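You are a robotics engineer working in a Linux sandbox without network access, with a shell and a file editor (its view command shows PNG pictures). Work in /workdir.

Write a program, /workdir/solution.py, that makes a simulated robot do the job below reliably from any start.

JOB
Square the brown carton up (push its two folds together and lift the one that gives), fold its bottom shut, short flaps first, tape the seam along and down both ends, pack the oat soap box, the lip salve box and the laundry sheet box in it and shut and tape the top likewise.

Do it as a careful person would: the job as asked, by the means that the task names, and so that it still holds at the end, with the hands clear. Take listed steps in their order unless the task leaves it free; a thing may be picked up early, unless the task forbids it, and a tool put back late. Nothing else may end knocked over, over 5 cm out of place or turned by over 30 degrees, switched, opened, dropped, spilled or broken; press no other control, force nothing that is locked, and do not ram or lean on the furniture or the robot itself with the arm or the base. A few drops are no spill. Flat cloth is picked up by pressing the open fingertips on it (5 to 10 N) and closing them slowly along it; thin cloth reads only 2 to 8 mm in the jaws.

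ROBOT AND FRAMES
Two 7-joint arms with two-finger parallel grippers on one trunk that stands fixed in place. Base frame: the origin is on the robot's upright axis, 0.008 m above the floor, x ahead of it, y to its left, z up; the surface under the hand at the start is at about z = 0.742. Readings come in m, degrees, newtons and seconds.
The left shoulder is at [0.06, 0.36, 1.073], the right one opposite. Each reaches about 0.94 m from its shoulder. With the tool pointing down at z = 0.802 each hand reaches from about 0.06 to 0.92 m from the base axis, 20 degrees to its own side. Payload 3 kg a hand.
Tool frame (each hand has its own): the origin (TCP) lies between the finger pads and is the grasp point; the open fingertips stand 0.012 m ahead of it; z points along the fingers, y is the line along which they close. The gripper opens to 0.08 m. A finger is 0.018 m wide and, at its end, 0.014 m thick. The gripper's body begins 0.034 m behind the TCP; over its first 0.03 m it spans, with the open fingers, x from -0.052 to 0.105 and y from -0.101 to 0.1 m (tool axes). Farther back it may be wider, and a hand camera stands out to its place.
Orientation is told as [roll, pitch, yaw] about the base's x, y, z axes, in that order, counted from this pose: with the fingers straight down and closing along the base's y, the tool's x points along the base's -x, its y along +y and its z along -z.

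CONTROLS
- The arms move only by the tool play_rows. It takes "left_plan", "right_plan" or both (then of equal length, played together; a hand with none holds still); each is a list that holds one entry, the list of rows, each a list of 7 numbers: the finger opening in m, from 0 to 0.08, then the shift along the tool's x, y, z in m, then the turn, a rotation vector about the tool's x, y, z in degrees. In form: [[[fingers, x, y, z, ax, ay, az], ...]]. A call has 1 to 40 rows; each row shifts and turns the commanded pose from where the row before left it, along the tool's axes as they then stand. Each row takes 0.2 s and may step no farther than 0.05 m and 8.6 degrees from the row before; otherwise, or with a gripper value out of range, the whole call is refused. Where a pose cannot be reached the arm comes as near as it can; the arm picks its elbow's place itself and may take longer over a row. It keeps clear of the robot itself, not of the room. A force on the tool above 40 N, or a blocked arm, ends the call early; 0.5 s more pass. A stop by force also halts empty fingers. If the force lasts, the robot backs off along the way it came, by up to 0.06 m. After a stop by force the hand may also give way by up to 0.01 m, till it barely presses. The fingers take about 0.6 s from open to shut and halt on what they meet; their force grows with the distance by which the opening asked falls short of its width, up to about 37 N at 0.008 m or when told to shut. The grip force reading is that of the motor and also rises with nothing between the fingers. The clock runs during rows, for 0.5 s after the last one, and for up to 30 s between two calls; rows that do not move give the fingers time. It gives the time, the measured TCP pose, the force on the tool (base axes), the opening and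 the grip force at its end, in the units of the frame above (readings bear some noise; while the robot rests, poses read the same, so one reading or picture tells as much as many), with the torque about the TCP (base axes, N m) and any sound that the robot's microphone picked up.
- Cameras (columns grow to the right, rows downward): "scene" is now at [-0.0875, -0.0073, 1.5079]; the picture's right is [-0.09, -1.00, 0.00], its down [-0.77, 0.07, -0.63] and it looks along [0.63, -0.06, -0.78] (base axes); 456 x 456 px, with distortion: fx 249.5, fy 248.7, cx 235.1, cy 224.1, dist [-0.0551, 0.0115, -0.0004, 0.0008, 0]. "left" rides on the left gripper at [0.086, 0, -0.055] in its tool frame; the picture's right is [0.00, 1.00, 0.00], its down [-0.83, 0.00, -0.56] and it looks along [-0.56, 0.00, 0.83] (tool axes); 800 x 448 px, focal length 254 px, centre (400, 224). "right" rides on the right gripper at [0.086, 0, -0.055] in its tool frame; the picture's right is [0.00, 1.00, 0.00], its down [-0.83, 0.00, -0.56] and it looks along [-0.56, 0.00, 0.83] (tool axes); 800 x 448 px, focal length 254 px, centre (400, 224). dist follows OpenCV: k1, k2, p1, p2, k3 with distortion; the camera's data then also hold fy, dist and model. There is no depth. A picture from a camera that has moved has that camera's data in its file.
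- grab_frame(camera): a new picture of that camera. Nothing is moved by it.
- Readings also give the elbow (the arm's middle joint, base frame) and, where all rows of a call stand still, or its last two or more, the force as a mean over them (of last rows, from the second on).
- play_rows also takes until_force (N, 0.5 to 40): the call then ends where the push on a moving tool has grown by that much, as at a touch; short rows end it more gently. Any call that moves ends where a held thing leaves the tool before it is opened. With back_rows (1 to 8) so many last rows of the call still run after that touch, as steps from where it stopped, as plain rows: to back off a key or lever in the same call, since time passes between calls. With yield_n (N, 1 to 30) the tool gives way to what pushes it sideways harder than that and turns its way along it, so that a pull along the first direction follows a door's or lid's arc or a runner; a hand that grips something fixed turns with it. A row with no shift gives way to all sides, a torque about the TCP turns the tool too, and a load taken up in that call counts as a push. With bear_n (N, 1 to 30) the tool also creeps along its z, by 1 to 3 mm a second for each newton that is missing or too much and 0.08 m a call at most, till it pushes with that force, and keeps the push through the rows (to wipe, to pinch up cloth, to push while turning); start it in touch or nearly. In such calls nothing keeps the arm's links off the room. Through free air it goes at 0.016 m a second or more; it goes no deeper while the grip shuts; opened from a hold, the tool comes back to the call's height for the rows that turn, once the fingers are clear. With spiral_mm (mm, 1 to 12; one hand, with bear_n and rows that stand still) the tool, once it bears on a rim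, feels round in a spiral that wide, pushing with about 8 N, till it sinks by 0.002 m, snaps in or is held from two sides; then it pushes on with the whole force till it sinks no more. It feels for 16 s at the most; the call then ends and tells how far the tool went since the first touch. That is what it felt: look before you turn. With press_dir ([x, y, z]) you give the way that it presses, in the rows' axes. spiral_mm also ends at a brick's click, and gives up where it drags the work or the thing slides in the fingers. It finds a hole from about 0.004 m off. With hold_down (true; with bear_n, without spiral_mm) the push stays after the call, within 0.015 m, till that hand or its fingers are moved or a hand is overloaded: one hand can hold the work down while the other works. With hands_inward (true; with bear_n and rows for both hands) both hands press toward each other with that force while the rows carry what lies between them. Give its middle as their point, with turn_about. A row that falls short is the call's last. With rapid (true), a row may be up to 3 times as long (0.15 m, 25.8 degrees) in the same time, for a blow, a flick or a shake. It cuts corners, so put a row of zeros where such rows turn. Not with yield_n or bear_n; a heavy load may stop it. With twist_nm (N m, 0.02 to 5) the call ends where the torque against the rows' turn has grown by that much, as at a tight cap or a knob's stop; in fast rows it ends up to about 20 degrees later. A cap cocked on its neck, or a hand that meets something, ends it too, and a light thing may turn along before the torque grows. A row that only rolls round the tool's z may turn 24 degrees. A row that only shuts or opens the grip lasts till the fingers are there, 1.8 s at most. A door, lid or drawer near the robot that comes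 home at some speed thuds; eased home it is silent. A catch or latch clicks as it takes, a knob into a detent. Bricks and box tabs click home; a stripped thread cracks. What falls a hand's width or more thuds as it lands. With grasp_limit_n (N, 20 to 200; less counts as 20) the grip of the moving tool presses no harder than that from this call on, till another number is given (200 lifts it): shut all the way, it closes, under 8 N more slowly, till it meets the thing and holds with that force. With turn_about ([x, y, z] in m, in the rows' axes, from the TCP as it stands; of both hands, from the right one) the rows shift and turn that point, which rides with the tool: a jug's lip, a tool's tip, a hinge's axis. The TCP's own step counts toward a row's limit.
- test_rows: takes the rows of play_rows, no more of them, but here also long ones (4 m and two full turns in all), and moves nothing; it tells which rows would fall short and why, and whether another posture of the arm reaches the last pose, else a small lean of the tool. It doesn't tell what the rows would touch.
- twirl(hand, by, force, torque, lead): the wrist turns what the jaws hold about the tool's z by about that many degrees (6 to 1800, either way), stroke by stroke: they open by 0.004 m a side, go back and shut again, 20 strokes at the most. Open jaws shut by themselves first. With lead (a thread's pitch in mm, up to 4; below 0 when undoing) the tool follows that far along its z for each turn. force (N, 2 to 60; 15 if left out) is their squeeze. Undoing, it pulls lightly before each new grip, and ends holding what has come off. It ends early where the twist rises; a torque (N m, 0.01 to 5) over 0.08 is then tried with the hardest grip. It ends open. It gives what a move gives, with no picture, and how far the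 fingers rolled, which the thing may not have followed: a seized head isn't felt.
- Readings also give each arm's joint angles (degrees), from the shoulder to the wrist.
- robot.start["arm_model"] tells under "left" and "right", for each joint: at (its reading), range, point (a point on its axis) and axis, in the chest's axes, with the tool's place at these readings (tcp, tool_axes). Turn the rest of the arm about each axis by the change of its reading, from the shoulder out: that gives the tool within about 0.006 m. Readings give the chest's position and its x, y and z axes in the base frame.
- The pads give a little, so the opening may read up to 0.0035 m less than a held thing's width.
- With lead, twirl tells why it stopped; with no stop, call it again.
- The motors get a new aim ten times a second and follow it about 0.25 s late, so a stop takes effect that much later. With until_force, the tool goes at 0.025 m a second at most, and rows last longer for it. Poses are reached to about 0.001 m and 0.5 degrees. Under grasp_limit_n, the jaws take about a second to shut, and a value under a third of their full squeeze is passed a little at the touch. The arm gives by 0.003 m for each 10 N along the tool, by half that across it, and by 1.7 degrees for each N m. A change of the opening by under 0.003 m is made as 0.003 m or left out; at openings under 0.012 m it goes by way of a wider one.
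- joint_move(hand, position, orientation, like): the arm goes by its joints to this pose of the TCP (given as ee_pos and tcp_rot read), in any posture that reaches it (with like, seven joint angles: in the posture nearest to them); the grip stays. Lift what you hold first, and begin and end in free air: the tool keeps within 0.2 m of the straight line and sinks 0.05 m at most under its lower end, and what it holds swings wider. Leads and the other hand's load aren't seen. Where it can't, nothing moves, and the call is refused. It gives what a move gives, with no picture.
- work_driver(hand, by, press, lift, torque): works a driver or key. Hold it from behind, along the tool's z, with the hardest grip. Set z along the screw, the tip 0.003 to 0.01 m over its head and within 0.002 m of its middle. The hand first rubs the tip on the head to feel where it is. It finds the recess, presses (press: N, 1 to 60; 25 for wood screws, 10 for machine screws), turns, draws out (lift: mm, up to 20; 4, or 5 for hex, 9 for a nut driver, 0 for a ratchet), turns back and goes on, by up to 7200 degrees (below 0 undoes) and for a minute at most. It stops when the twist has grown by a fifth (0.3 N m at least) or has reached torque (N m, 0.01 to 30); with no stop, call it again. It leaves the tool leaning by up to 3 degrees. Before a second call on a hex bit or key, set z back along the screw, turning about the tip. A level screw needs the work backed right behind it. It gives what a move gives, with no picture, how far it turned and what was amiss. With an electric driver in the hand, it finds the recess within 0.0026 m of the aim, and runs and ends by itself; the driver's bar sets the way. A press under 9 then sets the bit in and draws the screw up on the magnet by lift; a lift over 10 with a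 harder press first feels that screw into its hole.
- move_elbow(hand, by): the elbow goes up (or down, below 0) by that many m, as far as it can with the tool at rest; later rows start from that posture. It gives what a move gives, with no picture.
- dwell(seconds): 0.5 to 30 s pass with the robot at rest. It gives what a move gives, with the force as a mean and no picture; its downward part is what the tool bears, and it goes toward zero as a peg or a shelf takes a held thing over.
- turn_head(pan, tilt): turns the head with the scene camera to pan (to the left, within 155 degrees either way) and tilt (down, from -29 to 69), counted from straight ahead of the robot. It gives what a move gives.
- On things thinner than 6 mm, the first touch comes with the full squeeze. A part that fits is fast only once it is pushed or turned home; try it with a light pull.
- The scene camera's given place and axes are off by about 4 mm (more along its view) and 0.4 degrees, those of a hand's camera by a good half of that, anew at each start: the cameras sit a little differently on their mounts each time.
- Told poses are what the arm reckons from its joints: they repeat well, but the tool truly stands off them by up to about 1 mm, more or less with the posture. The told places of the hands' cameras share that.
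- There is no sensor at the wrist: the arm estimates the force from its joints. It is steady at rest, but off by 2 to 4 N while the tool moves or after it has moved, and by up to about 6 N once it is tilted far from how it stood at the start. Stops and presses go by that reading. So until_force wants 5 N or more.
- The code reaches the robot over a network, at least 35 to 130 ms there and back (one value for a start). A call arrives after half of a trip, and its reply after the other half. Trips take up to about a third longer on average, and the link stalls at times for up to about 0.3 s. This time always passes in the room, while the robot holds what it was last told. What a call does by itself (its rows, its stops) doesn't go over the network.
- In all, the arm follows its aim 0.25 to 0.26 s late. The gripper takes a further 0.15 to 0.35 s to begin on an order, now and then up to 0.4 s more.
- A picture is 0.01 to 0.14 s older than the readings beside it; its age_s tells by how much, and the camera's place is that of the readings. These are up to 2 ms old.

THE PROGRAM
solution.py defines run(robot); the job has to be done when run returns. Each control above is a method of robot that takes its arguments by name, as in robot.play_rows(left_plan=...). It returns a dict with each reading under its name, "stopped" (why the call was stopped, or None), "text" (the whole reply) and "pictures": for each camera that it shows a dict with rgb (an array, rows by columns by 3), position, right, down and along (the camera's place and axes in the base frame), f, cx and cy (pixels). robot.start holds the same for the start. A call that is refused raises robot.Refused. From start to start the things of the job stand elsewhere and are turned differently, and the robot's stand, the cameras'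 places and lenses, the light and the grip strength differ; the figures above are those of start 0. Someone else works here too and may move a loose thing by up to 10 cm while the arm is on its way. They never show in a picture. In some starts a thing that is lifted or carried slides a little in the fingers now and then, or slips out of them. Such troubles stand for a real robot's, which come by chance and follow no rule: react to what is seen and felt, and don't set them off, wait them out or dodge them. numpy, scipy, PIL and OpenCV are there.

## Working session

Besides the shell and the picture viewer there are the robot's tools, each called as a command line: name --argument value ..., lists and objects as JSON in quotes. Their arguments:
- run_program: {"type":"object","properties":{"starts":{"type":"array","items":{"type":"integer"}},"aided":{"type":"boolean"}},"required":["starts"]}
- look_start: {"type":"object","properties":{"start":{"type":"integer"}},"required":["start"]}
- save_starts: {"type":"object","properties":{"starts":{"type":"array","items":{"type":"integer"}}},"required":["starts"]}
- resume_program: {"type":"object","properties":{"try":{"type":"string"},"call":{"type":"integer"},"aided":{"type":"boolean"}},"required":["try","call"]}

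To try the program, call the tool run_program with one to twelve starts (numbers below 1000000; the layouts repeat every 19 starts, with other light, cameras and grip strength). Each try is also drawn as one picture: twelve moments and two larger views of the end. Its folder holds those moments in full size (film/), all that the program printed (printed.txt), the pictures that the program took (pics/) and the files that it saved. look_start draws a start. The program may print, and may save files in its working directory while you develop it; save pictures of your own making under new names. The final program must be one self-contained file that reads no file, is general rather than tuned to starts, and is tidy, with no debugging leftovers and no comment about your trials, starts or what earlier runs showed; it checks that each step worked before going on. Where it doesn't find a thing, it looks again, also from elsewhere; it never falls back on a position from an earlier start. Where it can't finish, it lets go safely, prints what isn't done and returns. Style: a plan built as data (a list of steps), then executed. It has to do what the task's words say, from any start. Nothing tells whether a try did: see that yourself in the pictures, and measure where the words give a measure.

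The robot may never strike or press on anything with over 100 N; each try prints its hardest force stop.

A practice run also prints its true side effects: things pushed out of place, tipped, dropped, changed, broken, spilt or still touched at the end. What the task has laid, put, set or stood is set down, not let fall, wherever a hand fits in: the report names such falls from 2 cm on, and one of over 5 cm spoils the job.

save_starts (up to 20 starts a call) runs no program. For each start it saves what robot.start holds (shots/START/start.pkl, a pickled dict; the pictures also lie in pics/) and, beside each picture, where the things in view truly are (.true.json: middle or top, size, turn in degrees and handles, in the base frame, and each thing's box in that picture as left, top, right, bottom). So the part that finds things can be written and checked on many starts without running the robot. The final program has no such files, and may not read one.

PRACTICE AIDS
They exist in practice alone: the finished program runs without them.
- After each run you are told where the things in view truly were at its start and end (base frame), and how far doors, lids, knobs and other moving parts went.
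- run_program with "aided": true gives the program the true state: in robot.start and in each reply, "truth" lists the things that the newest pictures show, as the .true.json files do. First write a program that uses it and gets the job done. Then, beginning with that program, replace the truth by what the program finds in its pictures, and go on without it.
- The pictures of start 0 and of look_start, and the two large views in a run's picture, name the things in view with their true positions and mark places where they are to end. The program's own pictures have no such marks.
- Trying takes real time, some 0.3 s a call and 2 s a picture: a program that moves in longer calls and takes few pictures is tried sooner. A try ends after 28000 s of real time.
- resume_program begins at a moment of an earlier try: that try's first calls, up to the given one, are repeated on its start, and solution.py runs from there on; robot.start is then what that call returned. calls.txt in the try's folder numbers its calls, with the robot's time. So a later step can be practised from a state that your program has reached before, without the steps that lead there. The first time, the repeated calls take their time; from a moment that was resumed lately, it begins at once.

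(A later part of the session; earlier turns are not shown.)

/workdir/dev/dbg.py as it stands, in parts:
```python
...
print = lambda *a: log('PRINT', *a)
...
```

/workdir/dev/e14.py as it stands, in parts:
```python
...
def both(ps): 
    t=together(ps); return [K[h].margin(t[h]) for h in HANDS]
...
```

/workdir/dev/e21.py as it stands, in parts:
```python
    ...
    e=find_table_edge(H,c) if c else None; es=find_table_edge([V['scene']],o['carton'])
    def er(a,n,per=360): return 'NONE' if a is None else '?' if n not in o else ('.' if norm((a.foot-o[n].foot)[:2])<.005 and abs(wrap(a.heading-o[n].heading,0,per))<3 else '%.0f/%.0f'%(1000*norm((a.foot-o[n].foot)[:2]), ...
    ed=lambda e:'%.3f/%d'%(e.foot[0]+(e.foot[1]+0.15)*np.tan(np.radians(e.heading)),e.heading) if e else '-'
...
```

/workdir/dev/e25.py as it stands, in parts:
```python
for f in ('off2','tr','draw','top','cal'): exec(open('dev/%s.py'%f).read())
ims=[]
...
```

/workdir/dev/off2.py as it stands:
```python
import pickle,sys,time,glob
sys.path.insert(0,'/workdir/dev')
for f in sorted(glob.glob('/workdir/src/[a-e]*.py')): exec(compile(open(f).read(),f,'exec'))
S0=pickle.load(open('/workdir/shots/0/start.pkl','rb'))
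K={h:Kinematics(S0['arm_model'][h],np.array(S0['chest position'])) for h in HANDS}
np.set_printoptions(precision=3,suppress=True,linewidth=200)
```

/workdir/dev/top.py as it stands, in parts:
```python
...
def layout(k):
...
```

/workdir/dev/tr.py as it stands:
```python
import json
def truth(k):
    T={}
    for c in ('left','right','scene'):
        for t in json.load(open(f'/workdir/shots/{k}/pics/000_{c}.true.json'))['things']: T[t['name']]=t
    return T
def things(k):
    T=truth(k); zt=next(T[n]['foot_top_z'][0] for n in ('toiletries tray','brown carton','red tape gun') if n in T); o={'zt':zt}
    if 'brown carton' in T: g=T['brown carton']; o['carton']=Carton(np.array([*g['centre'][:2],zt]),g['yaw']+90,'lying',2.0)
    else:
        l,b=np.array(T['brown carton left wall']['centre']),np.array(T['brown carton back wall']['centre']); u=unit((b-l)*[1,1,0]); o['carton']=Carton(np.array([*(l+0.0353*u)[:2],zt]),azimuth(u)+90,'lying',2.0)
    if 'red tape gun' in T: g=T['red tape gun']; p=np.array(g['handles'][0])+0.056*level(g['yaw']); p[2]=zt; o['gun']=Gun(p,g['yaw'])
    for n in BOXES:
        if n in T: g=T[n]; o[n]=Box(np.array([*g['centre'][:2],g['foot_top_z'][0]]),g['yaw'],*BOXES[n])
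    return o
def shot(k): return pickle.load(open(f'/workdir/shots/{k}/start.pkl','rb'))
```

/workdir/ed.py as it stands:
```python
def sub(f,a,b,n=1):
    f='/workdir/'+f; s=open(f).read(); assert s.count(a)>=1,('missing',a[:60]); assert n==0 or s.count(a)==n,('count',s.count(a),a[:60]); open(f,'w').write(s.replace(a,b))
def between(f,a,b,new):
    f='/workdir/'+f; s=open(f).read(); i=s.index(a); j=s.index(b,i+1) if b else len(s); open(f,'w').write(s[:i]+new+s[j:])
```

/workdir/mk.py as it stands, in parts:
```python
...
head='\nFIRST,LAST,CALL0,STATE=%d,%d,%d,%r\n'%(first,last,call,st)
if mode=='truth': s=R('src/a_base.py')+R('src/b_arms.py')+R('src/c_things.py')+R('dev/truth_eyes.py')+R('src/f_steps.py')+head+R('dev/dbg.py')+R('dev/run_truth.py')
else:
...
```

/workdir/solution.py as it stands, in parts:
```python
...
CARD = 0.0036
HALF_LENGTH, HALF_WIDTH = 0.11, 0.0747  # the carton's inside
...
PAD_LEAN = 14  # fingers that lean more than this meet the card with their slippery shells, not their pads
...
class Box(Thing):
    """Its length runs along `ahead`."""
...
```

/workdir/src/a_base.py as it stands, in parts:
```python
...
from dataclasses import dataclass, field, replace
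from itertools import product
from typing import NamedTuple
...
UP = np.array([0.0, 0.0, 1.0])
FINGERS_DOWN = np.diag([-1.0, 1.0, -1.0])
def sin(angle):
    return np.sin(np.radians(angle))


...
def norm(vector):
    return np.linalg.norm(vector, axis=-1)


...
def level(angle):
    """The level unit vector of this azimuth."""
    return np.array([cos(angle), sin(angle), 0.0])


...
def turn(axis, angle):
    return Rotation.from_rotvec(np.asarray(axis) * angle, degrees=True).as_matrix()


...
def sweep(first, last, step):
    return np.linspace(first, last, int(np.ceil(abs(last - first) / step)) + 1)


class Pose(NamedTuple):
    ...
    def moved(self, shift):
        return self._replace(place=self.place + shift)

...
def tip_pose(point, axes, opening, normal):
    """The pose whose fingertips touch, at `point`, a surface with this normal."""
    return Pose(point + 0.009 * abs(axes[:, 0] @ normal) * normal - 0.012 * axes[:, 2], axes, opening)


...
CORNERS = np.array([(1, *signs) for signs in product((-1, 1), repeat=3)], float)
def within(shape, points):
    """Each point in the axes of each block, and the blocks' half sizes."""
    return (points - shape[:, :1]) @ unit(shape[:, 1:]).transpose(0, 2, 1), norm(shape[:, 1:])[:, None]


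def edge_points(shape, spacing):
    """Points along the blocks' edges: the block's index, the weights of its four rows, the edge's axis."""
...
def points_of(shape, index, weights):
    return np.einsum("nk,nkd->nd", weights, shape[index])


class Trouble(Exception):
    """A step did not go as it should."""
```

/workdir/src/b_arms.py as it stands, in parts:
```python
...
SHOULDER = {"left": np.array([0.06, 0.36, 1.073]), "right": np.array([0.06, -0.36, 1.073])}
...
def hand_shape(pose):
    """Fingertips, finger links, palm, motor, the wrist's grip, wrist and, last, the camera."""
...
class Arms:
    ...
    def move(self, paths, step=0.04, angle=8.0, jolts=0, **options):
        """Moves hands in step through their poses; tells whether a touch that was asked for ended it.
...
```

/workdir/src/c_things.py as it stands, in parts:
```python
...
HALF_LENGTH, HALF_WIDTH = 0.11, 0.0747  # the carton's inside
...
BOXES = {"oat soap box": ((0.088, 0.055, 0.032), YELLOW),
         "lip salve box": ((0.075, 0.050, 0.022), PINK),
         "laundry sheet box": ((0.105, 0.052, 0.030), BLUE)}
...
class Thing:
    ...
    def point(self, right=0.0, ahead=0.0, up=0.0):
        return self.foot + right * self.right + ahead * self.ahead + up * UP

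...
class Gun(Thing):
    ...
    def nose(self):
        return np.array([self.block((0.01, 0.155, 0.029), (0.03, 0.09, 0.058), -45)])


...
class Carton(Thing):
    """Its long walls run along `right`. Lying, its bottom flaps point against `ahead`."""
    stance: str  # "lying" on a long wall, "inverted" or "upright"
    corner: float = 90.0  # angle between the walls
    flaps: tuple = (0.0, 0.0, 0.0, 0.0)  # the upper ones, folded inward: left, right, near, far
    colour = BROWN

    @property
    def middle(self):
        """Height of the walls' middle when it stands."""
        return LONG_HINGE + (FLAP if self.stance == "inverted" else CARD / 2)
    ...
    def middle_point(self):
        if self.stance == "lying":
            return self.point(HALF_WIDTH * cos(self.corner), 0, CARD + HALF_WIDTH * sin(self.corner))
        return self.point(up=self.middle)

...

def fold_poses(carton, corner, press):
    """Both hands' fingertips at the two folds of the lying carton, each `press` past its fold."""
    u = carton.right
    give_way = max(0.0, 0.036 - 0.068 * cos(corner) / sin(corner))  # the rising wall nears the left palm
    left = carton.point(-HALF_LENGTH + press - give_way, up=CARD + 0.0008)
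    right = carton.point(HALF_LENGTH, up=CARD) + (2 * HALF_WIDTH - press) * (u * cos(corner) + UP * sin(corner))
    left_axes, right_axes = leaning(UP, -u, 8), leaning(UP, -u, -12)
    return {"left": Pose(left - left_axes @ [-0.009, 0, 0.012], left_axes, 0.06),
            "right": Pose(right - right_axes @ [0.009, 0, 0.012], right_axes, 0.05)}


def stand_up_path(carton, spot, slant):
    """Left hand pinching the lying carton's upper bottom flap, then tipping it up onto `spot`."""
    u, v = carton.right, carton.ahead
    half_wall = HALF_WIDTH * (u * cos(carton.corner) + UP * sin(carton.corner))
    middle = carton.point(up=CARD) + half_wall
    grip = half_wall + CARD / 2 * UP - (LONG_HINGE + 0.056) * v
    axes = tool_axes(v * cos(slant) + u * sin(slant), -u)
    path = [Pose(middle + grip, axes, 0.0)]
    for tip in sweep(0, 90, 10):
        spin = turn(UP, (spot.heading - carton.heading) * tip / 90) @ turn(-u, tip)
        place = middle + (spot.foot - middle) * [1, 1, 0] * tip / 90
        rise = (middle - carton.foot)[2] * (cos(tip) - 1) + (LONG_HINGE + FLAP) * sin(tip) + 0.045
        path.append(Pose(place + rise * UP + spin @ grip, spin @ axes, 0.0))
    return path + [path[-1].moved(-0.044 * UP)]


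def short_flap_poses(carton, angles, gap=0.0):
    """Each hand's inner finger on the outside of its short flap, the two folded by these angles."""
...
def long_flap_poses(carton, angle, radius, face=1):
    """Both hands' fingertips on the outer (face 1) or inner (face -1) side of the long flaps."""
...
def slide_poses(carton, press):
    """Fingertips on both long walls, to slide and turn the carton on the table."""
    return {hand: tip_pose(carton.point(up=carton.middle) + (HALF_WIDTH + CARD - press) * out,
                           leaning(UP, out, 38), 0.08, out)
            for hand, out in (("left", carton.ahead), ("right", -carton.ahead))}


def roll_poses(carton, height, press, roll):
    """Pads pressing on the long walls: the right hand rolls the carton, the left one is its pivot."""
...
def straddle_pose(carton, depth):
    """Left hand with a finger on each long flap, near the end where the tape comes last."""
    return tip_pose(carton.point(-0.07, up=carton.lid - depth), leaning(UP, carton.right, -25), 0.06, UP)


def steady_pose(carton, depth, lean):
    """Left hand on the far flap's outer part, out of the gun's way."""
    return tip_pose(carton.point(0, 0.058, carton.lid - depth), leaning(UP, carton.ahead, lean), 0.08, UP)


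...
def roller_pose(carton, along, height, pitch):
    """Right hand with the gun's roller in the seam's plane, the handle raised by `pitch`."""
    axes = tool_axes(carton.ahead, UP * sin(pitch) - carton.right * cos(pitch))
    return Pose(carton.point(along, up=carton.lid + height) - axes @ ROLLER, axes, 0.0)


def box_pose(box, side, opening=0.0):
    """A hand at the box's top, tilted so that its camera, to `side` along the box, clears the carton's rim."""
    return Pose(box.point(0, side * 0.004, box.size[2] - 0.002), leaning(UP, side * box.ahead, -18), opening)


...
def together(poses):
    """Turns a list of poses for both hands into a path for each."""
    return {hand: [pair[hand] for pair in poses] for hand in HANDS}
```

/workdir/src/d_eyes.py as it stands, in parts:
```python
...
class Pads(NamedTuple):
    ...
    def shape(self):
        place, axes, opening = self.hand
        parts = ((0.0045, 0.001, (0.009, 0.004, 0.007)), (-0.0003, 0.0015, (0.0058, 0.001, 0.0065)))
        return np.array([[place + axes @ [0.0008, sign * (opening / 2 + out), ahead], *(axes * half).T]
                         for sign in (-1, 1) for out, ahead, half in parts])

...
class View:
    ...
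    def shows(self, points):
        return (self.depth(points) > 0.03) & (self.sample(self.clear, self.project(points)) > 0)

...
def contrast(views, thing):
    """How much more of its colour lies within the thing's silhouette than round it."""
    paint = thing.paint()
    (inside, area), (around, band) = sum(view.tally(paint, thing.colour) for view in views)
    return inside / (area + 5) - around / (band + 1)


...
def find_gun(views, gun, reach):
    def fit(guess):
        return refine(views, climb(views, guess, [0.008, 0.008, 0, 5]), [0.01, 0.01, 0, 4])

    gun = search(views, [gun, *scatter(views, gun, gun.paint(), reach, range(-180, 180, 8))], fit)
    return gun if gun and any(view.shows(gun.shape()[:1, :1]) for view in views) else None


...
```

```bash
cd /workdir && cat > /tmp/p3.py <<'E'
import sys; sys.path.insert(0,'/workdir')
from ed import *
sub('src/d_eyes.py','''    return gun if gun and any(view.shows(gun.shape()[:1, :1]) for view in views) else None''','''    handle_seen = gun and any(view.shows(gun.shape()[:1, :1]) for view in views)
    return gun if handle_seen and contrast(views, gun) > 0.6 else None''')
sub('src/a_base.py','from itertools import product','from heapq import heappop, heappush\nfrom itertools import product')
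sub('src/a_base.py','''class Trouble''','''def gap_between(shape, other):
    """About how far two shapes are apart; below 0 where they overlap."""
    ways = [within(one, points_of(two, *edge_points(two, 0.03)[:2])) for one, two in ((shape, other), (other, shape))]
    return min((np.abs(local) - half).max(-1).min() for local, half in ways)


class Trouble''')
E
python3 /tmp/p3.py
cat > src/e_plan.py <<'E'
# ---------------------------------------------------------------- choosing places and ways

ENOUGH = 18  # a margin, in degrees at the joints or millimetres of room, beyond which more is no better
WORK_DEPTH = 0.4  # the work keeps to this strip along the table's near edge


def choose(options, margins):
    """The first option whose least margin is enough, else the best one; margins are drawn only as needed."""
    queue = [(-ENOUGH, rank, iter(margins(option)), option) for rank, option in enumerate(options)]
    while True:
        bound, rank, rest, option = heappop(queue)
        margin = next(rest, None)
        if margin is None:
            return option
        heappush(queue, (max(bound, -margin), rank, rest, option))


class Room:
    """Tells the margins of moves: to the things on the table, to its edge and to the ends of the arms' reach."""

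    def __init__(self, models, edge, shapes):
        self.models, self.edge = models, edge
        self.things = np.vstack(shapes)
        self.points = points_of(self.things, *edge_points(self.things, 0.015)[:2])

    def gap(self, shape):
        corners = (CORNERS @ shape).reshape(-1, 3)
        ways = (within(shape, self.points), within(self.things, corners))
        inside = np.maximum(WORK_DEPTH - (corners - self.edge.foot) @ self.edge.ahead,
                            corners[:, 2] - self.edge.foot[2] - 0.28)
        return 1000 * min(inside.min(), *((np.abs(local) - half).max(-1).min() for local, half in ways))

    def footing(self, carton, overhang=0.0):
        bulk = carton.bulk()
        behind = ((CORNERS @ bulk - self.edge.foot) @ self.edge.ahead).min()
        return min(self.gap(bulk), 1000 * (behind + overhang)) + 6

    def margins(self, moves):
        """A move is a path for one hand or for both."""
        paths = [(hand, path if isinstance(path, list) else [path]) for move in moves for hand, path in move.items()]
        for hand, path in paths:
            yield min(self.gap(hand_shape(pose)) for pose in path) + 10
        for hand, path in paths:
            yield self.models[hand].margin(path)


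def folding(carton):
    spread = -80 if carton.stance == "upright" else -25
    return [together([short_flap_poses(carton, (angle, angle)) for angle in (0, 90, 147)]),
            together([long_flap_poses(carton, spread, 0.08), long_flap_poses(carton, 95, 0.045)])]


def taping(carton):
    end = HALF_LENGTH + CARD
    stroke = [(end + 0.03, -0.046, 80), (end, 0.012, 80), (0.04, 0.01, 80), (-end, 0.01, 45), (-end - 0.015, -0.046, 30)]
    return [{"right": [roller_pose(carton, *station) for station in stroke], "left": straddle_pose(carton, 0)},
            {"left": [steady_pose(carton, 0, lean) for lean in (28, PAD_LEAN)]}]


def rolling(carton):
    rolls = [roll_poses(carton, 0.18, 0, roll) for roll in sweep(0, 180, 45)]
    return [together([roll_poses(carton, 0.102, -0.02, 0), *rolls,
                      roll_poses(carton, 0.078, 0, 180), roll_poses(carton, 0.078, -0.02, 180)])]


def filling(carton):
    box = Box(carton.foot, carton.heading, (0, 0, 0.03))
    return [together([long_flap_poses(carton, angle, 0.056, -1) for angle in (14, -105)]),
            {"left": [box_pose(box, 1).moved(0.2 * UP), box_pose(box, 1)]}]


E
cat > dev/e26.py <<'E'
for f in ('off2','tr','draw','top'): exec(open('dev/%s.py'%f).read())
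def room_of(o,boxes=True): return Room(K,o['edge'],[o['tray'].shape(),o['gun'].shape(),o['gun'].nose()]+[o[n].shape() for n in BOXES if boxes])
def spots(o,stance,hs):
    e=o['edge']; y0=(e.foot-np.array([0,-0.12,0]))@-e.right
    c=[Carton(e.point(y0+dy,d),h,stance) for d in (0.16,0.14,0.18,0.12,0.21,0.24) for dy in np.arange(-0.21,0.25,0.03) for h in hs]
    return sorted(c,key=lambda c:abs(c.foot[1]+0.12))
if __name__=='__main__':
  for k in map(int,sys.argv[1:]):
    o=layout(k); R=room_of(o); s='%2d'%k
    for nm,ch,hs in (('fold',folding,(70,80,60,90)),('tape',taping,(100,85,115,70,130)),('roll',rolling,(75,85,65,95,55,105)),('fill',lambda c:filling(replace(c,stance='upright'))+folding(replace(c,stance='upright')),(70,80,60,90))):
        t0=time.time()
        def m(c):
            yield R.footing(c); yield from R.margins(ch(c)+[slide_poses(c,-0.02)])
        c=choose(spots(o,'inverted',hs),m); v=list(m(c)); s+=' | %s %.2f,%.2f %d m%.0f#%d %.0fs'%(nm,*c.foot[:2],c.heading,min(v),np.argmin(v),time.time()-t0)
    print(s,flush=True)
E
OMP_NUM_THREADS=1 python3 dev/e21.py >/dev/null; export OMP_NUM_THREADS=1; (python3 dev/e26.py 0 1 2 3 4 5 6 7 8 9 > /tmp/a.txt 2>&1 &  python3 dev/e26.py 10 11 12 13 14 15 16 17 18 > /tmp/b.txt 2>&1; wait); cat /tmp/a.txt /tmp/b.txt
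```

```text
 0 | fold 0.59,-0.12 90 m25#0 0s | tape 0.66,-0.11 70 m18#6 1s | roll 0.69,-0.20 85 m22#1 1s | fill 0.61,-0.12 60 m22#6 0s
 1 | fold 0.58,-0.12 70 m29#7 0s | tape 0.61,0.00 85 m20#6 5s | roll 0.58,-0.12 95 m18#1 0s | fill 0.58,-0.12 60 m22#6 0s
 2 | fold 0.50,-0.16 80 m23#12 0s | tape 0.47,-0.40 85 m9#6 5s | roll 0.51,-0.19 105 m24#1 1s | fill 0.50,-0.16 70 m14#5 2s
 3 | fold 0.65,-0.11 90 m21#8 0s | tape 0.65,-0.11 100 m18#6 0s | roll 0.65,-0.11 105 m22#0 0s | fill 0.67,-0.08 60 m19#15 1s
 4 | fold 0.56,-0.12 70 m24#2 0s | tape 0.57,0.03 85 m18#6 5s | roll 0.56,-0.12 75 m22#1 0s | fill 0.56,-0.12 60 m13#5 2s
 5 | fold 0.55,-0.13 60 m19#2 0s | tape 0.57,0.02 85 m16#1 5s | roll 0.58,-0.13 75 m22#1 0s | fill 0.53,-0.01 60 m17#5 2s
 6 | fold 0.56,-0.12 70 m29#7 0s | tape 0.59,0.03 85 m21#6 6s | roll 0.58,-0.12 75 m31#1 0s | fill 0.56,-0.12 60 m22#16 0s
 7 | fold 0.62,-0.11 80 m20#0 0s | tape 0.66,-0.11 70 m19#6 0s | roll 0.69,-0.26 85 m18#5 1s | fill 0.64,-0.11 60 m15#5 1s
 8 | fold 0.63,-0.13 80 m20#7 0s | tape 0.70,-0.11 70 m18#8 0s | roll 0.63,-0.13 75 m19#1 0s | fill 0.63,-0.10 70 m15#5 2s
 9 | fold 0.60,-0.13 80 m22#0 0s | tape 0.60,-0.25 100 m18#6 2s | roll 0.60,-0.28 95 m19#2 1s | fill 0.60,-0.16 70 m13#0 1s
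10 | fold 0.68,-0.12 70 m19#8 0s | tape 0.70,-0.12 85 m20#6 0s | roll 0.70,-0.12 75 m20#1 0s | fill 0.67,-0.06 60 m19#15 1s
11 | fold 0.68,-0.17 80 m16#9 3s | tape 0.70,-0.11 85 m20#6 0s | roll 0.71,-0.23 85 m19#5 2s | fill 0.66,-0.09 90 m8#0 3s
12 | fold 0.65,-0.13 60 m20#9 0s | tape 0.68,-0.13 70 m18#4 0s | roll 0.61,-0.11 85 m19#0 0s | fill 0.63,-0.13 60 m19#12 0s
13 | fold 0.63,-0.20 80 m19#7 0s | tape 0.67,-0.23 85 m14#8 4s | roll 0.62,-0.29 95 m19#0 1s | fill 0.64,-0.14 60 m11#0 3s
14 | fold 0.54,-0.11 90 m27#0 0s | tape 0.60,0.01 85 m20#6 5s | roll 0.54,-0.11 85 m22#0 0s | fill 0.56,-0.11 60 m21#5 0s
15 | fold 0.66,-0.13 80 m19#0 0s | tape 0.70,-0.13 85 m19#6 0s | roll 0.74,-0.24 95 m20#5 1s | fill 0.64,-0.10 90 m10#0 3s
16 | fold 0.58,-0.24 80 m21#0 0s | tape 0.61,-0.31 85 m10#6 4s | roll 0.59,-0.36 105 m19#2 1s | fill 0.57,-0.18 70 m-4#0 4s
17 | fold 0.55,-0.12 70 m24#2 0s | tape 0.53,-0.30 100 m15#6 4s | roll 0.53,-0.12 95 m24#1 0s | fill 0.55,-0.12 60 m13#5 1s
18 | fold 0.52,-0.11 90 m27#0 0s | tape 0.56,-0.29 100 m17#6 4s | roll 0.53,-0.17 105 m20#0 1s | fill 0.54,-0.11 60 m20#16 0s
```

```bash
cd /workdir && python3 - <<'E'
import sys; sys.path.insert(0,'/workdir')
from ed import *
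between('src/e_plan.py','        inside = np.maximum','        return 1000 * min(inside','''        inside = WORK_DEPTH - (corners - self.edge.foot) @ (self.edge.ahead - 0.45 * UP)
''')
E
cat > dev/e27.py <<'E'
for f in ('off2','tr','draw','top'): exec(open('dev/%s.py'%f).read())
for x in (0.50,0.56,0.62,0.68):
    for y in (0,-0.12,-0.24,-0.34):
        s='%.2f %.2f'%(x,y)
        for h in (70,85,100,115,130):
            c=Carton(np.array([x,y,0.75]),h,'inverted'); s+=' | %d:'%h
            s+=' '.join('%.0f'%max(-9,K[hh].margin(p if isinstance(p,list) else [p])) for mv in taping(c)+[slide_poses(c,0)] for hh,p in mv.items())
            s+=' u%.0f'%K['right'].margin(taping(replace(c,stance='upright'))[0]['right'])
        print(s)
E
OMP_NUM_THREADS=1 python3 dev/e27.py
```

```text
0.50 0.00 | 70:-9 30 48 49 31 u-44 | 85:5 32 40 40 35 u9 | 100:1 38 34 33 43 u6 | 115:9 45 32 34 53 u12 | 130:24 54 30 29 50 u24
0.50 -0.12 | 70:-9 46 50 54 22 u-34 | 85:-9 51 53 50 29 u-68 | 100:-9 54 47 44 38 u0 | 115:11 48 46 44 48 u14 | 130:29 42 45 40 53 u29
0.50 -0.24 | 70:-9 48 38 44 20 u-97 | 85:-9 44 42 50 29 u-56 | 100:4 37 44 51 39 u7 | 115:20 29 46 44 50 u24 | 130:34 19 46 45 53 u33
0.50 -0.34 | 70:-9 34 21 33 24 u-103 | 85:2 27 27 41 35 u3 | 100:17 16 30 42 45 u19 | 115:35 -9 32 42 53 u35 | 130:33 -9 32 42 50 u32
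0.56 0.00 | 70:1 36 52 52 39 u4 | 85:13 39 51 51 45 u17 | 100:9 45 44 42 54 u13 | 115:18 53 39 38 50 u21 | 130:2 52 38 40 41 u-2
0.56 -0.12 | 70:1 54 43 46 32 u7 | 85:-9 54 47 53 39 u4 | 100:5 50 50 53 50 u10 | 115:20 44 51 50 52 u24 | 130:18 37 50 48 44 u16
0.56 -0.24 | 70:-9 44 29 36 31 u-54 | 85:-9 39 34 44 40 u2 | 100:12 33 38 46 51 u16 | 115:28 23 40 47 51 u28 | 130:21 7 41 47 44 u20
0.56 -0.34 | 70:-9 29 2 23 36 u-29 | 85:6 21 16 33 46 u10 | 100:24 2 22 39 54 u27 | 115:26 -9 24 38 48 u25 | 130:19 -9 25 38 41 u17
0.62 0.00 | 70:11 46 44 44 48 u15 | 85:21 49 48 52 54 u25 | 100:18 54 52 53 49 u20 | 115:-7 52 50 47 41 u-13 | 130:-9 46 49 46 30 u-54
0.62 -0.12 | 70:11 52 34 38 42 u16 | 85:8 49 39 46 51 u12 | 100:15 44 43 50 52 u19 | 115:11 38 46 51 43 u9 | 130:-9 30 47 44 34 u-29
0.62 -0.24 | 70:1 38 17 26 42 u6 | 85:7 34 25 36 52 u11 | 100:21 26 29 43 50 u23 | 115:13 14 32 43 43 u11 | 130:-9 -9 34 43 34 u-21
0.62 -0.34 | 70:1 21 -9 1 46 u6 | 85:14 10 -9 23 54 u18 | 100:21 -9 4 31 47 u19 | 115:5 -9 12 35 39 u1 | 130:-9 -9 13 36 31 u-32
0.68 0.00 | 70:19 54 34 34 52 u22 | 85:21 53 40 44 49 u20 | 100:-9 50 44 51 41 u-18 | 115:-9 45 47 52 30 u-64 | 130:-9 39 49 54 14 u-108
0.68 -0.12 | 70:21 46 23 26 54 u26 | 85:17 43 30 38 51 u21 | 100:5 38 34 45 43 u1 | 115:-9 31 38 46 33 u-42 | 130:-9 21 40 47 20 u-84
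0.68 -0.24 | 70:10 31 -9 8 54 u16 | 85:16 26 7 26 50 u20 | 100:3 16 17 35 42 u-2 | 115:-9 -9 22 40 32 u-44 | 130:-9 -9 24 37 20 u-77
0.68 -0.34 | 70:11 6 -9 -9 54 u15 | 85:17 -9 -9 2 47 u16 | 100:-9 -9 -9 21 38 u-20 | 115:-9 -9 -9 27 28 u-55 | 130:-9 -9 -9 29 15 u-88
```

```bash
cd /workdir && python3 - <<'E'
import sys; sys.path.insert(0,'/workdir')
from ed import *
f='src/c_things.py'
sub(f,'''def fold_poses(''','''def drag_pose(carton, depth):
    """The right hand's pads on the middle of the flat carton."""
    return tip_pose(carton.point(HALF_WIDTH, up=2 * CARD - depth), turn(UP, carton.heading) @ FINGERS_DOWN, 0.08, UP)


def fold_poses(''')
between(f,'    for tip in sweep(0, 90, 10):','        rise = (middle','''    for tip in sweep(0, 90, 10):
        spin = turn(UP, (spot.heading - carton.heading) * (tip / 90) ** 2) @ turn(-u, tip)
        place = middle + (spot.foot - middle) * [1, 1, 0] * sin(tip)
''')
f='src/e_plan.py'
sub(f,'ENOUGH = 18','ENOUGH = 15')
sub(f,'''        self.things = np.vstack(shapes)''','''        self.things = np.vstack([*shapes, [[shoulder, *np.diag([0.13, 0.13, 0.3])] for shoulder in SHOULDER.values()]])''')
sub(f,'''def folding(carton):''','''def squaring(carton):
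    both = [fold_poses(carton, corner, press) for corner, press in ((2, -0.012), (20, 0), (50, 0), (85, 0))]
    return [together(both), {"right": [fold_poses(carton, corner, 0)["right"] for corner in (85, 133)]}]


def standing(carton, spot, slant):
    path = stand_up_path(carton, spot, slant)
    return [{"left": [path[0].moved(-0.05 * path[0].axes[:, 2]), *path[1::3], path[-1]]}]


def folding(carton):''')
open('/workdir/'+f,'a').write('''def slide_way(carton, before, heading, after, step):
    """Straight, turning and straight again: both at once would let the carton drift between the hands."""
    pivot = carton.point(ahead=before)
    turning = [replace(carton, foot=pivot, heading=angle) for angle in sweep(carton.heading, heading, step)]
    return [carton, *turning, replace(turning[-1], foot=turning[-1].point(ahead=after))]


def plan_drag(room, carton):
    """Where the flat carton leaves both hands room and is within their reach; near where it lies, if not there."""
    def margins(goal):
        if goal is not carton:
            half_way = replace(goal, foot=(carton.foot + goal.foot) / 2, heading=(carton.heading + goal.heading) / 2)
            yield min(room.footing(half_way, 0.06), room.footing(goal, 0.06))
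            yield from room.margins([{"right": [drag_pose(carton, 0), drag_pose(goal, 0)]}])
        squared = replace(goal, corner=90)
        yield from room.margins(squaring(goal) + standing(squared, squared, best_slant(goal)))

    steps = np.arange(-0.15, 0.16, 0.025)
    changes = sorted(product(steps, steps, (0, -12, 12, -24, 24)), key=lambda change: norm(change * np.array([1, 1, 0.006])))
    goals = [replace(carton, foot=carton.point(HALF_WIDTH + right, ahead) - HALF_WIDTH * level(carton.heading + angle - 90),
                     heading=carton.heading + angle) for right, ahead, angle in changes[1:]]
    return choose([carton, *goals], margins, favour=3)


def best_slant(carton):
    return np.clip(carton.heading + 10, 0, 22)


def plan_spot(room, carton):
    """Where to stand the squared carton up."""
    def margins(spot):
        yield room.footing(spot) - 10
        yield from room.margins(folding(spot) + standing(carton, spot, best_slant(carton)))

    sideways = (SWEET_SPOT - room.edge.foot) @ room.edge.right + np.arange(-0.18, 0.19, 0.03)
    spots = [Carton(room.edge.point(right, ahead), heading, "inverted")
             for heading, ahead, right in product((70, 60, 80, 50, 90), np.arange(0.14, 0.23, 0.02), sideways)]
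    return choose(sorted(spots, key=lambda spot: norm((spot.foot - SWEET_SPOT)[:2])), margins)


def plan_slide(room, carton, chores):
    """The shortest slide to a place that suits the chores; none where its present place does."""
    def margins(slide):
        way = slide_way(carton, *slide, 25) if slide else [carton]
        yield room.footing(way[-1])
        for place in way[1:-1]:
            yield room.footing(place, 0.01) + 6
        moves = [move for chore in chores for move in chore(way[-1])]
        yield from room.margins(moves + [together([slide_poses(place, -0.02) for place in way])] * bool(slide))

    steps = np.arange(-0.16, 0.17, 0.04)
    slides = sorted(product(steps, range(50, 135, 10), steps),
                    key=lambda slide: abs(slide[0]) + abs(slide[2]) + 0.002 * abs(slide[1] - carton.heading))
    return choose([(), *slides], margins, favour=4)


''')
between(f,'def choose','class Room','''def choose(options, margins, favour=0):
    """The first option whose least margin is enough, else the best one; `favour` is granted to the very first."""
    queue = [(-ENOUGH, rank, iter(margins(option)), option) for rank, option in enumerate(options)]
    while True:
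        bound, rank, rest, option = heappop(queue)
        margin = next(rest, None)
        if margin is None:
            return option
        heappush(queue, (max(bound, -margin - favour * (rank == 0)), rank, rest, option))


''')
sub(f,'''WORK_DEPTH = 0.4  # the work keeps to this strip along the table's near edge
''','''WORK_DEPTH = 0.4  # the work keeps to this strip along the table's near edge
SWEET_SPOT = np.array([0.61, -0.13, 0.75])  # where the two arms work together most easily
''')
E
cat > dev/e28.py <<'E'
for f in ('off2','tr','draw','top'): exec(open('dev/%s.py'%f).read())
def room_of(o,boxes=True): return Room(K,o['edge'],[o['tray'].shape(),o['gun'].shape(),o['gun'].nose()]+[o[n].shape() for n in BOXES if boxes])
_choose=choose; INFO=['']
def choose(options,margins,favour=0):
    t0=time.time(); o=_choose(options,margins,favour); t=time.time()-t0; v=list(margins(o)); INFO[0]='m%.0f#%d %.0fs'%(min(v),np.argmin(v),t); return o
D=lambda c:'%.2f,%.2f,%d'%(*c.foot[:2],c.heading)
if __name__=='__main__':
  for k in map(int,sys.argv[1:]):
    o=layout(k); R=room_of(o); s='%2d'%k; c=o['carton']
    g=plan_drag(R,c); s+=' drag %s %s'%('-' if g is c else '%s %d'%(((g.middle_point()-c.middle_point())[:2]*100).round(),g.heading-c.heading),INFO[0])
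    c=plan_spot(R,replace(g,corner=90)); s+=' | spot %s %s'%(D(c),INFO[0])
    for nm,ch in (('tape',[taping]),('roll',[rolling]),('fill',[filling,folding]),('tape',[taping])):
        if nm=='fill': c=replace(c,stance='upright')
        sl=plan_slide(R,c,ch)
        if sl: c=slide_way(c,*sl,25)[-1]
        s+=' | %s %s %s'%(nm,D(c) if sl else '-',INFO[0])
    print(s,flush=True)
E
cat > two.sh <<'E'
export OMP_NUM_THREADS=1; (python3 $1 0 1 2 3 4 5 6 7 8 9 > /tmp/a.txt 2>&1 &  python3 $1 10 11 12 13 14 15 16 17 18 > /tmp/b.txt 2>&1; wait); cat /tmp/a.txt /tmp/b.txt
E
bash two.sh dev/e28.py
```

```text
 0 drag [-3.  2.] 0 m17#10 1s | spot 0.61,-0.13,70 m20#0 0s | tape 0.61,-0.13,110 m21#9 1s | roll - m14#1 0s | fill 0.59,-0.09,110 m22#13 1s | tape - m22#4 0s
 1 drag [-3. -2.] 0 m21#10 0s | spot 0.62,-0.13,70 m25#6 0s | tape 0.63,-0.09,70 m16#7 0s | roll - m17#1 0s | fill - m23#10 0s | tape - m20#4 0s
 2 drag [-14.  11.] -12 m14#0 5s | spot 0.58,-0.16,90 m16#0 0s | tape 0.58,-0.24,100 m15#8 1s | roll 0.59,-0.28,70 m22#4 1s | fill 0.55,-0.16,100 m18#15 6s | tape 0.56,-0.23,100 m16#7 0s
 3 drag [-3.  2.] 0 m19#10 1s | spot 0.67,-0.12,70 m20#0 0s | tape - m19#4 0s | roll - m15#1 0s | fill 0.64,-0.04,100 m17#17 7s | tape - m18#4 0s
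 4 drag [-4.  5.] 0 m17#10 2s | spot 0.61,-0.13,70 m25#6 0s | tape 0.63,-0.09,70 m15#7 1s | roll 0.61,-0.13,70 m25#2 0s | fill - m16#5 0s | tape - m14#4 0s
 5 drag - m21#1 0s | spot 0.59,-0.13,70 m28#6 0s | tape 0.59,-0.13,110 m20#9 1s | roll 0.58,-0.09,110 m22#2 0s | fill - m24#10 0s | tape - m15#1 0s
 6 drag [-3.  4.] -12 m25#4 1s | spot 0.62,-0.13,70 m26#6 0s | tape 0.63,-0.09,70 m16#7 0s | roll 0.63,-0.09,80 m31#3 0s | fill 0.63,-0.09,60 m21#7 0s | tape 0.63,-0.09,70 m21#8 0s
 7 drag [-1.  5.] 0 m18#3 0s | spot 0.62,-0.13,90 m21#0 0s | tape 0.62,-0.13,100 m16#8 0s | roll 0.63,-0.17,110 m15#3 0s | fill 0.64,-0.09,90 m13#0 13s | tape - m13#0 0s
 8 drag [-6.  4.] 0 m17#0 0s | spot 0.63,-0.13,90 m17#0 0s | tape 0.63,-0.13,100 m17#0 0s | roll - m17#0 0s | fill 0.63,-0.09,90 m17#14 1s | tape - m16#4 0s
 9 drag [-5.  9.] -12 m16#6 1s | spot 0.62,-0.13,70 m16#5 0s | tape 0.61,-0.17,110 m19#0 1s | roll - m19#0 0s | fill 0.61,-0.13,90 m11#10 13s | tape 0.61,-0.25,100 m22#6 1s
10 drag - m16#7 0s | spot 0.66,-0.13,90 m16#0 0s | tape - m14#4 0s | roll - m22#1 0s | fill 0.66,-0.05,80 m16#10 4s | tape - m23#0 0s
11 drag [-2. -5.] 24 m15#0 5s | spot 0.68,-0.19,90 m15#10 8s | tape - m19#4 0s | roll 0.68,-0.23,80 m16#0 0s | fill 0.67,-0.07,100 m5#0 15s | tape 0.68,-0.11,90 m11#6 2s
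12 drag [-2.  0.] 0 m18#10 0s | spot 0.63,-0.13,70 m19#0 0s | tape - m12#4 0s | roll - m23#2 0s | fill - m17#10 0s | tape - m17#4 0s
13 drag [-8.  8.] 24 m5#0 10s | spot 0.63,-0.19,80 m18#0 0s | tape 0.64,-0.23,100 m17#2 1s | roll 0.65,-0.27,100 m15#2 0s | fill 0.63,-0.15,70 m2#1 20s | tape 0.61,-0.31,90 m13#6 0s
14 drag - m23#0 0s | spot 0.62,-0.13,70 m27#6 0s | tape 0.63,-0.09,70 m17#7 1s | roll 0.62,-0.13,70 m27#2 0s | fill - m19#10 0s | tape - m16#4 0s
15 drag [-2.  3.] 24 m17#10 7s | spot 0.66,-0.13,90 m18#7 0s | tape - m15#4 0s | roll 0.66,-0.25,90 m19#2 0s | fill 0.65,-0.09,100 m8#14 18s | tape - m10#0 2s
16 drag [-9.  7.] 12 m1#0 15s | spot 0.60,-0.25,80 m16#0 0s | tape 0.60,-0.25,100 m18#8 0s | roll - m14#1 0s | fill 0.59,-0.21,60 m-4#0 19s | tape 0.58,-0.28,100 m11#7 1s
17 drag [-3.  1.] -12 m17#0 0s | spot 0.61,-0.13,80 m20#5 0s | tape 0.61,-0.13,110 m16#0 1s | roll - m13#1 0s | fill 0.61,-0.13,70 m16#8 1s | tape - m15#4 0s
18 drag [-7.  2.] -24 m19#4 1s | spot 0.60,-0.13,70 m21#5 0s | tape 0.60,-0.13,110 m22#9 1s | roll 0.60,-0.13,120 m15#3 0s | fill 0.59,-0.09,110 m15#0 3s | tape - m15#0 0s
```

```bash
cd /workdir && cat > dev/e27.py <<'E'
for f in ('off2','tr','draw','top'): exec(open('dev/%s.py'%f).read())
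print('spreadL R box+ box- shortL R longL R')
for x in (0.56,0.62,0.68):
    for y in (-0.06,-0.15,-0.24):
        s='%.2f %.2f'%(x,y)
        for h in (65,80,95,110):
            c=Carton(np.array([x,y,0.75]),h,'upright'); s+=' | %d:'%h; box = Box(c.foot, c.heading, (0, 0, 0.03))
            s+=' '.join('%.0f'%max(-9,K[hh].margin(p if isinstance(p,list) else [p])) for mv in filling(c)+[{"left": [box_pose(box, -1).moved(0.2 * UP), box_pose(box, -1)]}]+folding(c) for hh,p in mv.items())
        print(s)
print('stand-up: slant -10 0 11 22 (first part / whole)')
for k in (0,1,2,3,4,6,9,11,13,15,16,17,18):
    o=layout(k); c=replace(o['carton'],corner=90); sp=Carton(np.array([max(0.6,EDGE[k][0]+.145),-0.15,o['zt']]),75,'inverted')
    print(k,*['%.0f/%.0f'%(K['left'].margin(standing(c,sp,sl)[0]['left'][:2]),K['left'].margin(standing(c,sp,sl)[0]['left'])) for sl in (-10,0,11,22)],end=' | ')
E
OMP_NUM_THREADS=1 python3 dev/e27.py
```

```text
spreadL R box+ box- shortL R longL R
0.56 -0.06 | 65:46 29 39 42 23 42 46 26 | 80:49 36 37 31 31 39 50 35 | 95:48 45 34 19 42 36 44 47 | 110:41 53 32 27 51 34 36 52
0.56 -0.15 | 65:38 26 26 33 40 47 38 24 | 80:41 34 22 24 31 44 42 35 | 95:44 42 19 19 43 42 44 44 | 110:46 47 15 30 41 41 45 49
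0.56 -0.24 | 65:26 26 -9 20 26 49 26 25 | 80:30 34 -9 14 29 47 31 37 | 95:33 39 -9 16 34 46 34 43 | 110:35 44 -9 26 27 46 35 46
0.62 -0.06 | 65:38 40 31 35 34 32 36 36 | 80:42 49 28 32 32 28 42 46 | 95:45 51 25 20 36 24 45 51 | 110:47 47 22 22 45 22 45 43
0.62 -0.15 | 65:28 37 15 25 39 37 29 34 | 80:33 46 6 24 24 34 33 46 | 95:36 54 -8 11 36 32 37 53 | 110:39 48 -9 25 35 31 39 43
0.62 -0.24 | 65:11 37 -9 -2 30 40 12 36 | 80:19 46 -9 8 21 37 20 48 | 95:24 53 -9 6 28 36 24 50 | 110:27 48 -9 16 19 36 27 40
0.68 -0.06 | 65:28 48 21 26 35 18 24 46 | 80:32 45 15 27 30 9 33 46 | 95:36 42 8 19 31 -3 37 43 | 110:39 37 -4 17 40 -9 39 33
0.68 -0.15 | 65:14 50 -9 9 40 25 15 45 | 80:21 49 -9 14 21 20 22 49 | 95:26 46 -9 8 28 17 27 45 | 110:30 39 -9 17 28 16 30 32
0.68 -0.24 | 65:-9 49 -9 -9 31 28 -9 47 | 80:-9 51 -9 -9 12 25 -9 51 | 95:6 46 -9 -9 20 23 8 42 | 110:13 39 -9 -9 4 23 14 29
stand-up: slant -10 0 11 22 (first part / whole)
0 41/11 45/24 47/33 34/34 | 1 33/17 21/21 7/4 2/-86 | 2 25/3 33/21 39/31 41/38 | 3 39/-25 43/11 46/24 35/32 | 4 48/13 49/25 33/33 20/20 | 6 -25/-25 13/13 27/27 36/36 | 9 -91/-91 -50/-51 -4/-4 18/18 | 11 40/-45 44/-6 46/19 30/28 | 13 34/-13 35/17 18/18 3/-18 | 15 42/-28 43/10 28/24 10/10 | 16 31/8 35/22 36/31 20/20 | 17 1/-9 22/18 32/29 40/37 | 18 -36/-36 6/6 24/24 34/34 | 
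```

```bash
cd /workdir && ls runs/033*/pics runs/028*/pics | head -30; grep -n grab runs/033*/calls.txt | tail -5; cat dev/vis.py | head -12; df -h . | tail -1; du -sh runs; grep -h "as was asked" runs/*/log.txt | head -3 | cut -c1-400
```

```text
runs/028_start0/pics:
067_right.json
067_right.png
074_left.json
074_left.png
075_right.json
075_right.png
076_scene.json
076_scene.png
115_left.json
115_left.png
116_right.json
116_right.png
122_left.json
122_left.png
123_right.json
123_right.png
133_left.json
133_left.png
134_right.json
134_right.png
141_left.json
141_left.png
142_right.json
142_right.png
144_left.json
144_left.png
157_left.json
157_left.png
158_right.json
178:178 521.7 s grab_frame
217:217 615.0 s grab_frame
218:218 615.1 s grab_frame
220:220 620.4 s grab_frame
222:222 628.8 s grab_frame
import numpy as np, cv2, json
def load(f):
    c=json.load(open(f[:-4]+'.json')); c={k:(np.array(v) if isinstance(v,list) else v) for k,v in c.items()}
    c['rgb']=cv2.imread(f)[:,:,::-1].copy(); return c
def proj(c,P):
    d=np.asarray(P,float)-c['position']; z=d@c['along']; x=d@c['right']/z; y=d@c['down']/z
    if 'dist' in c:
        k1,k2,p1,p2,k3=c['dist']; r=x*x+y*y; g=1+r*(k1+r*(k2+r*k3))
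        x,y=x*g+2*p1*x*y+p2*(r+2*x*x),y*g+p1*(r+2*y*y)+2*p2*x*y
    return np.stack([c['cx']+c['f']*x,c['cy']+c.get('fy',c['f'])*y],-1)
def ray(c,u,v):
    d=c['along']+c['right']*(u-c['cx'])/c['f']+c['down']*(v-c['cy'])/c.get('fy',c['f']); return d/np.linalg.norm(d)
/dev/vda        252G  1.9G   80G   3% /
254M	runs
STOP stopped in row 13 (right hand): the force on the tool changed by as much as was asked; the commanded pose now 
STOP stopped in row 12 (left hand): the force on the tool changed by as much as was asked; the commanded pose now l
STOP stopped in row 11 (right hand): the force on the tool changed by as much as was asked; the commanded pose now 
```

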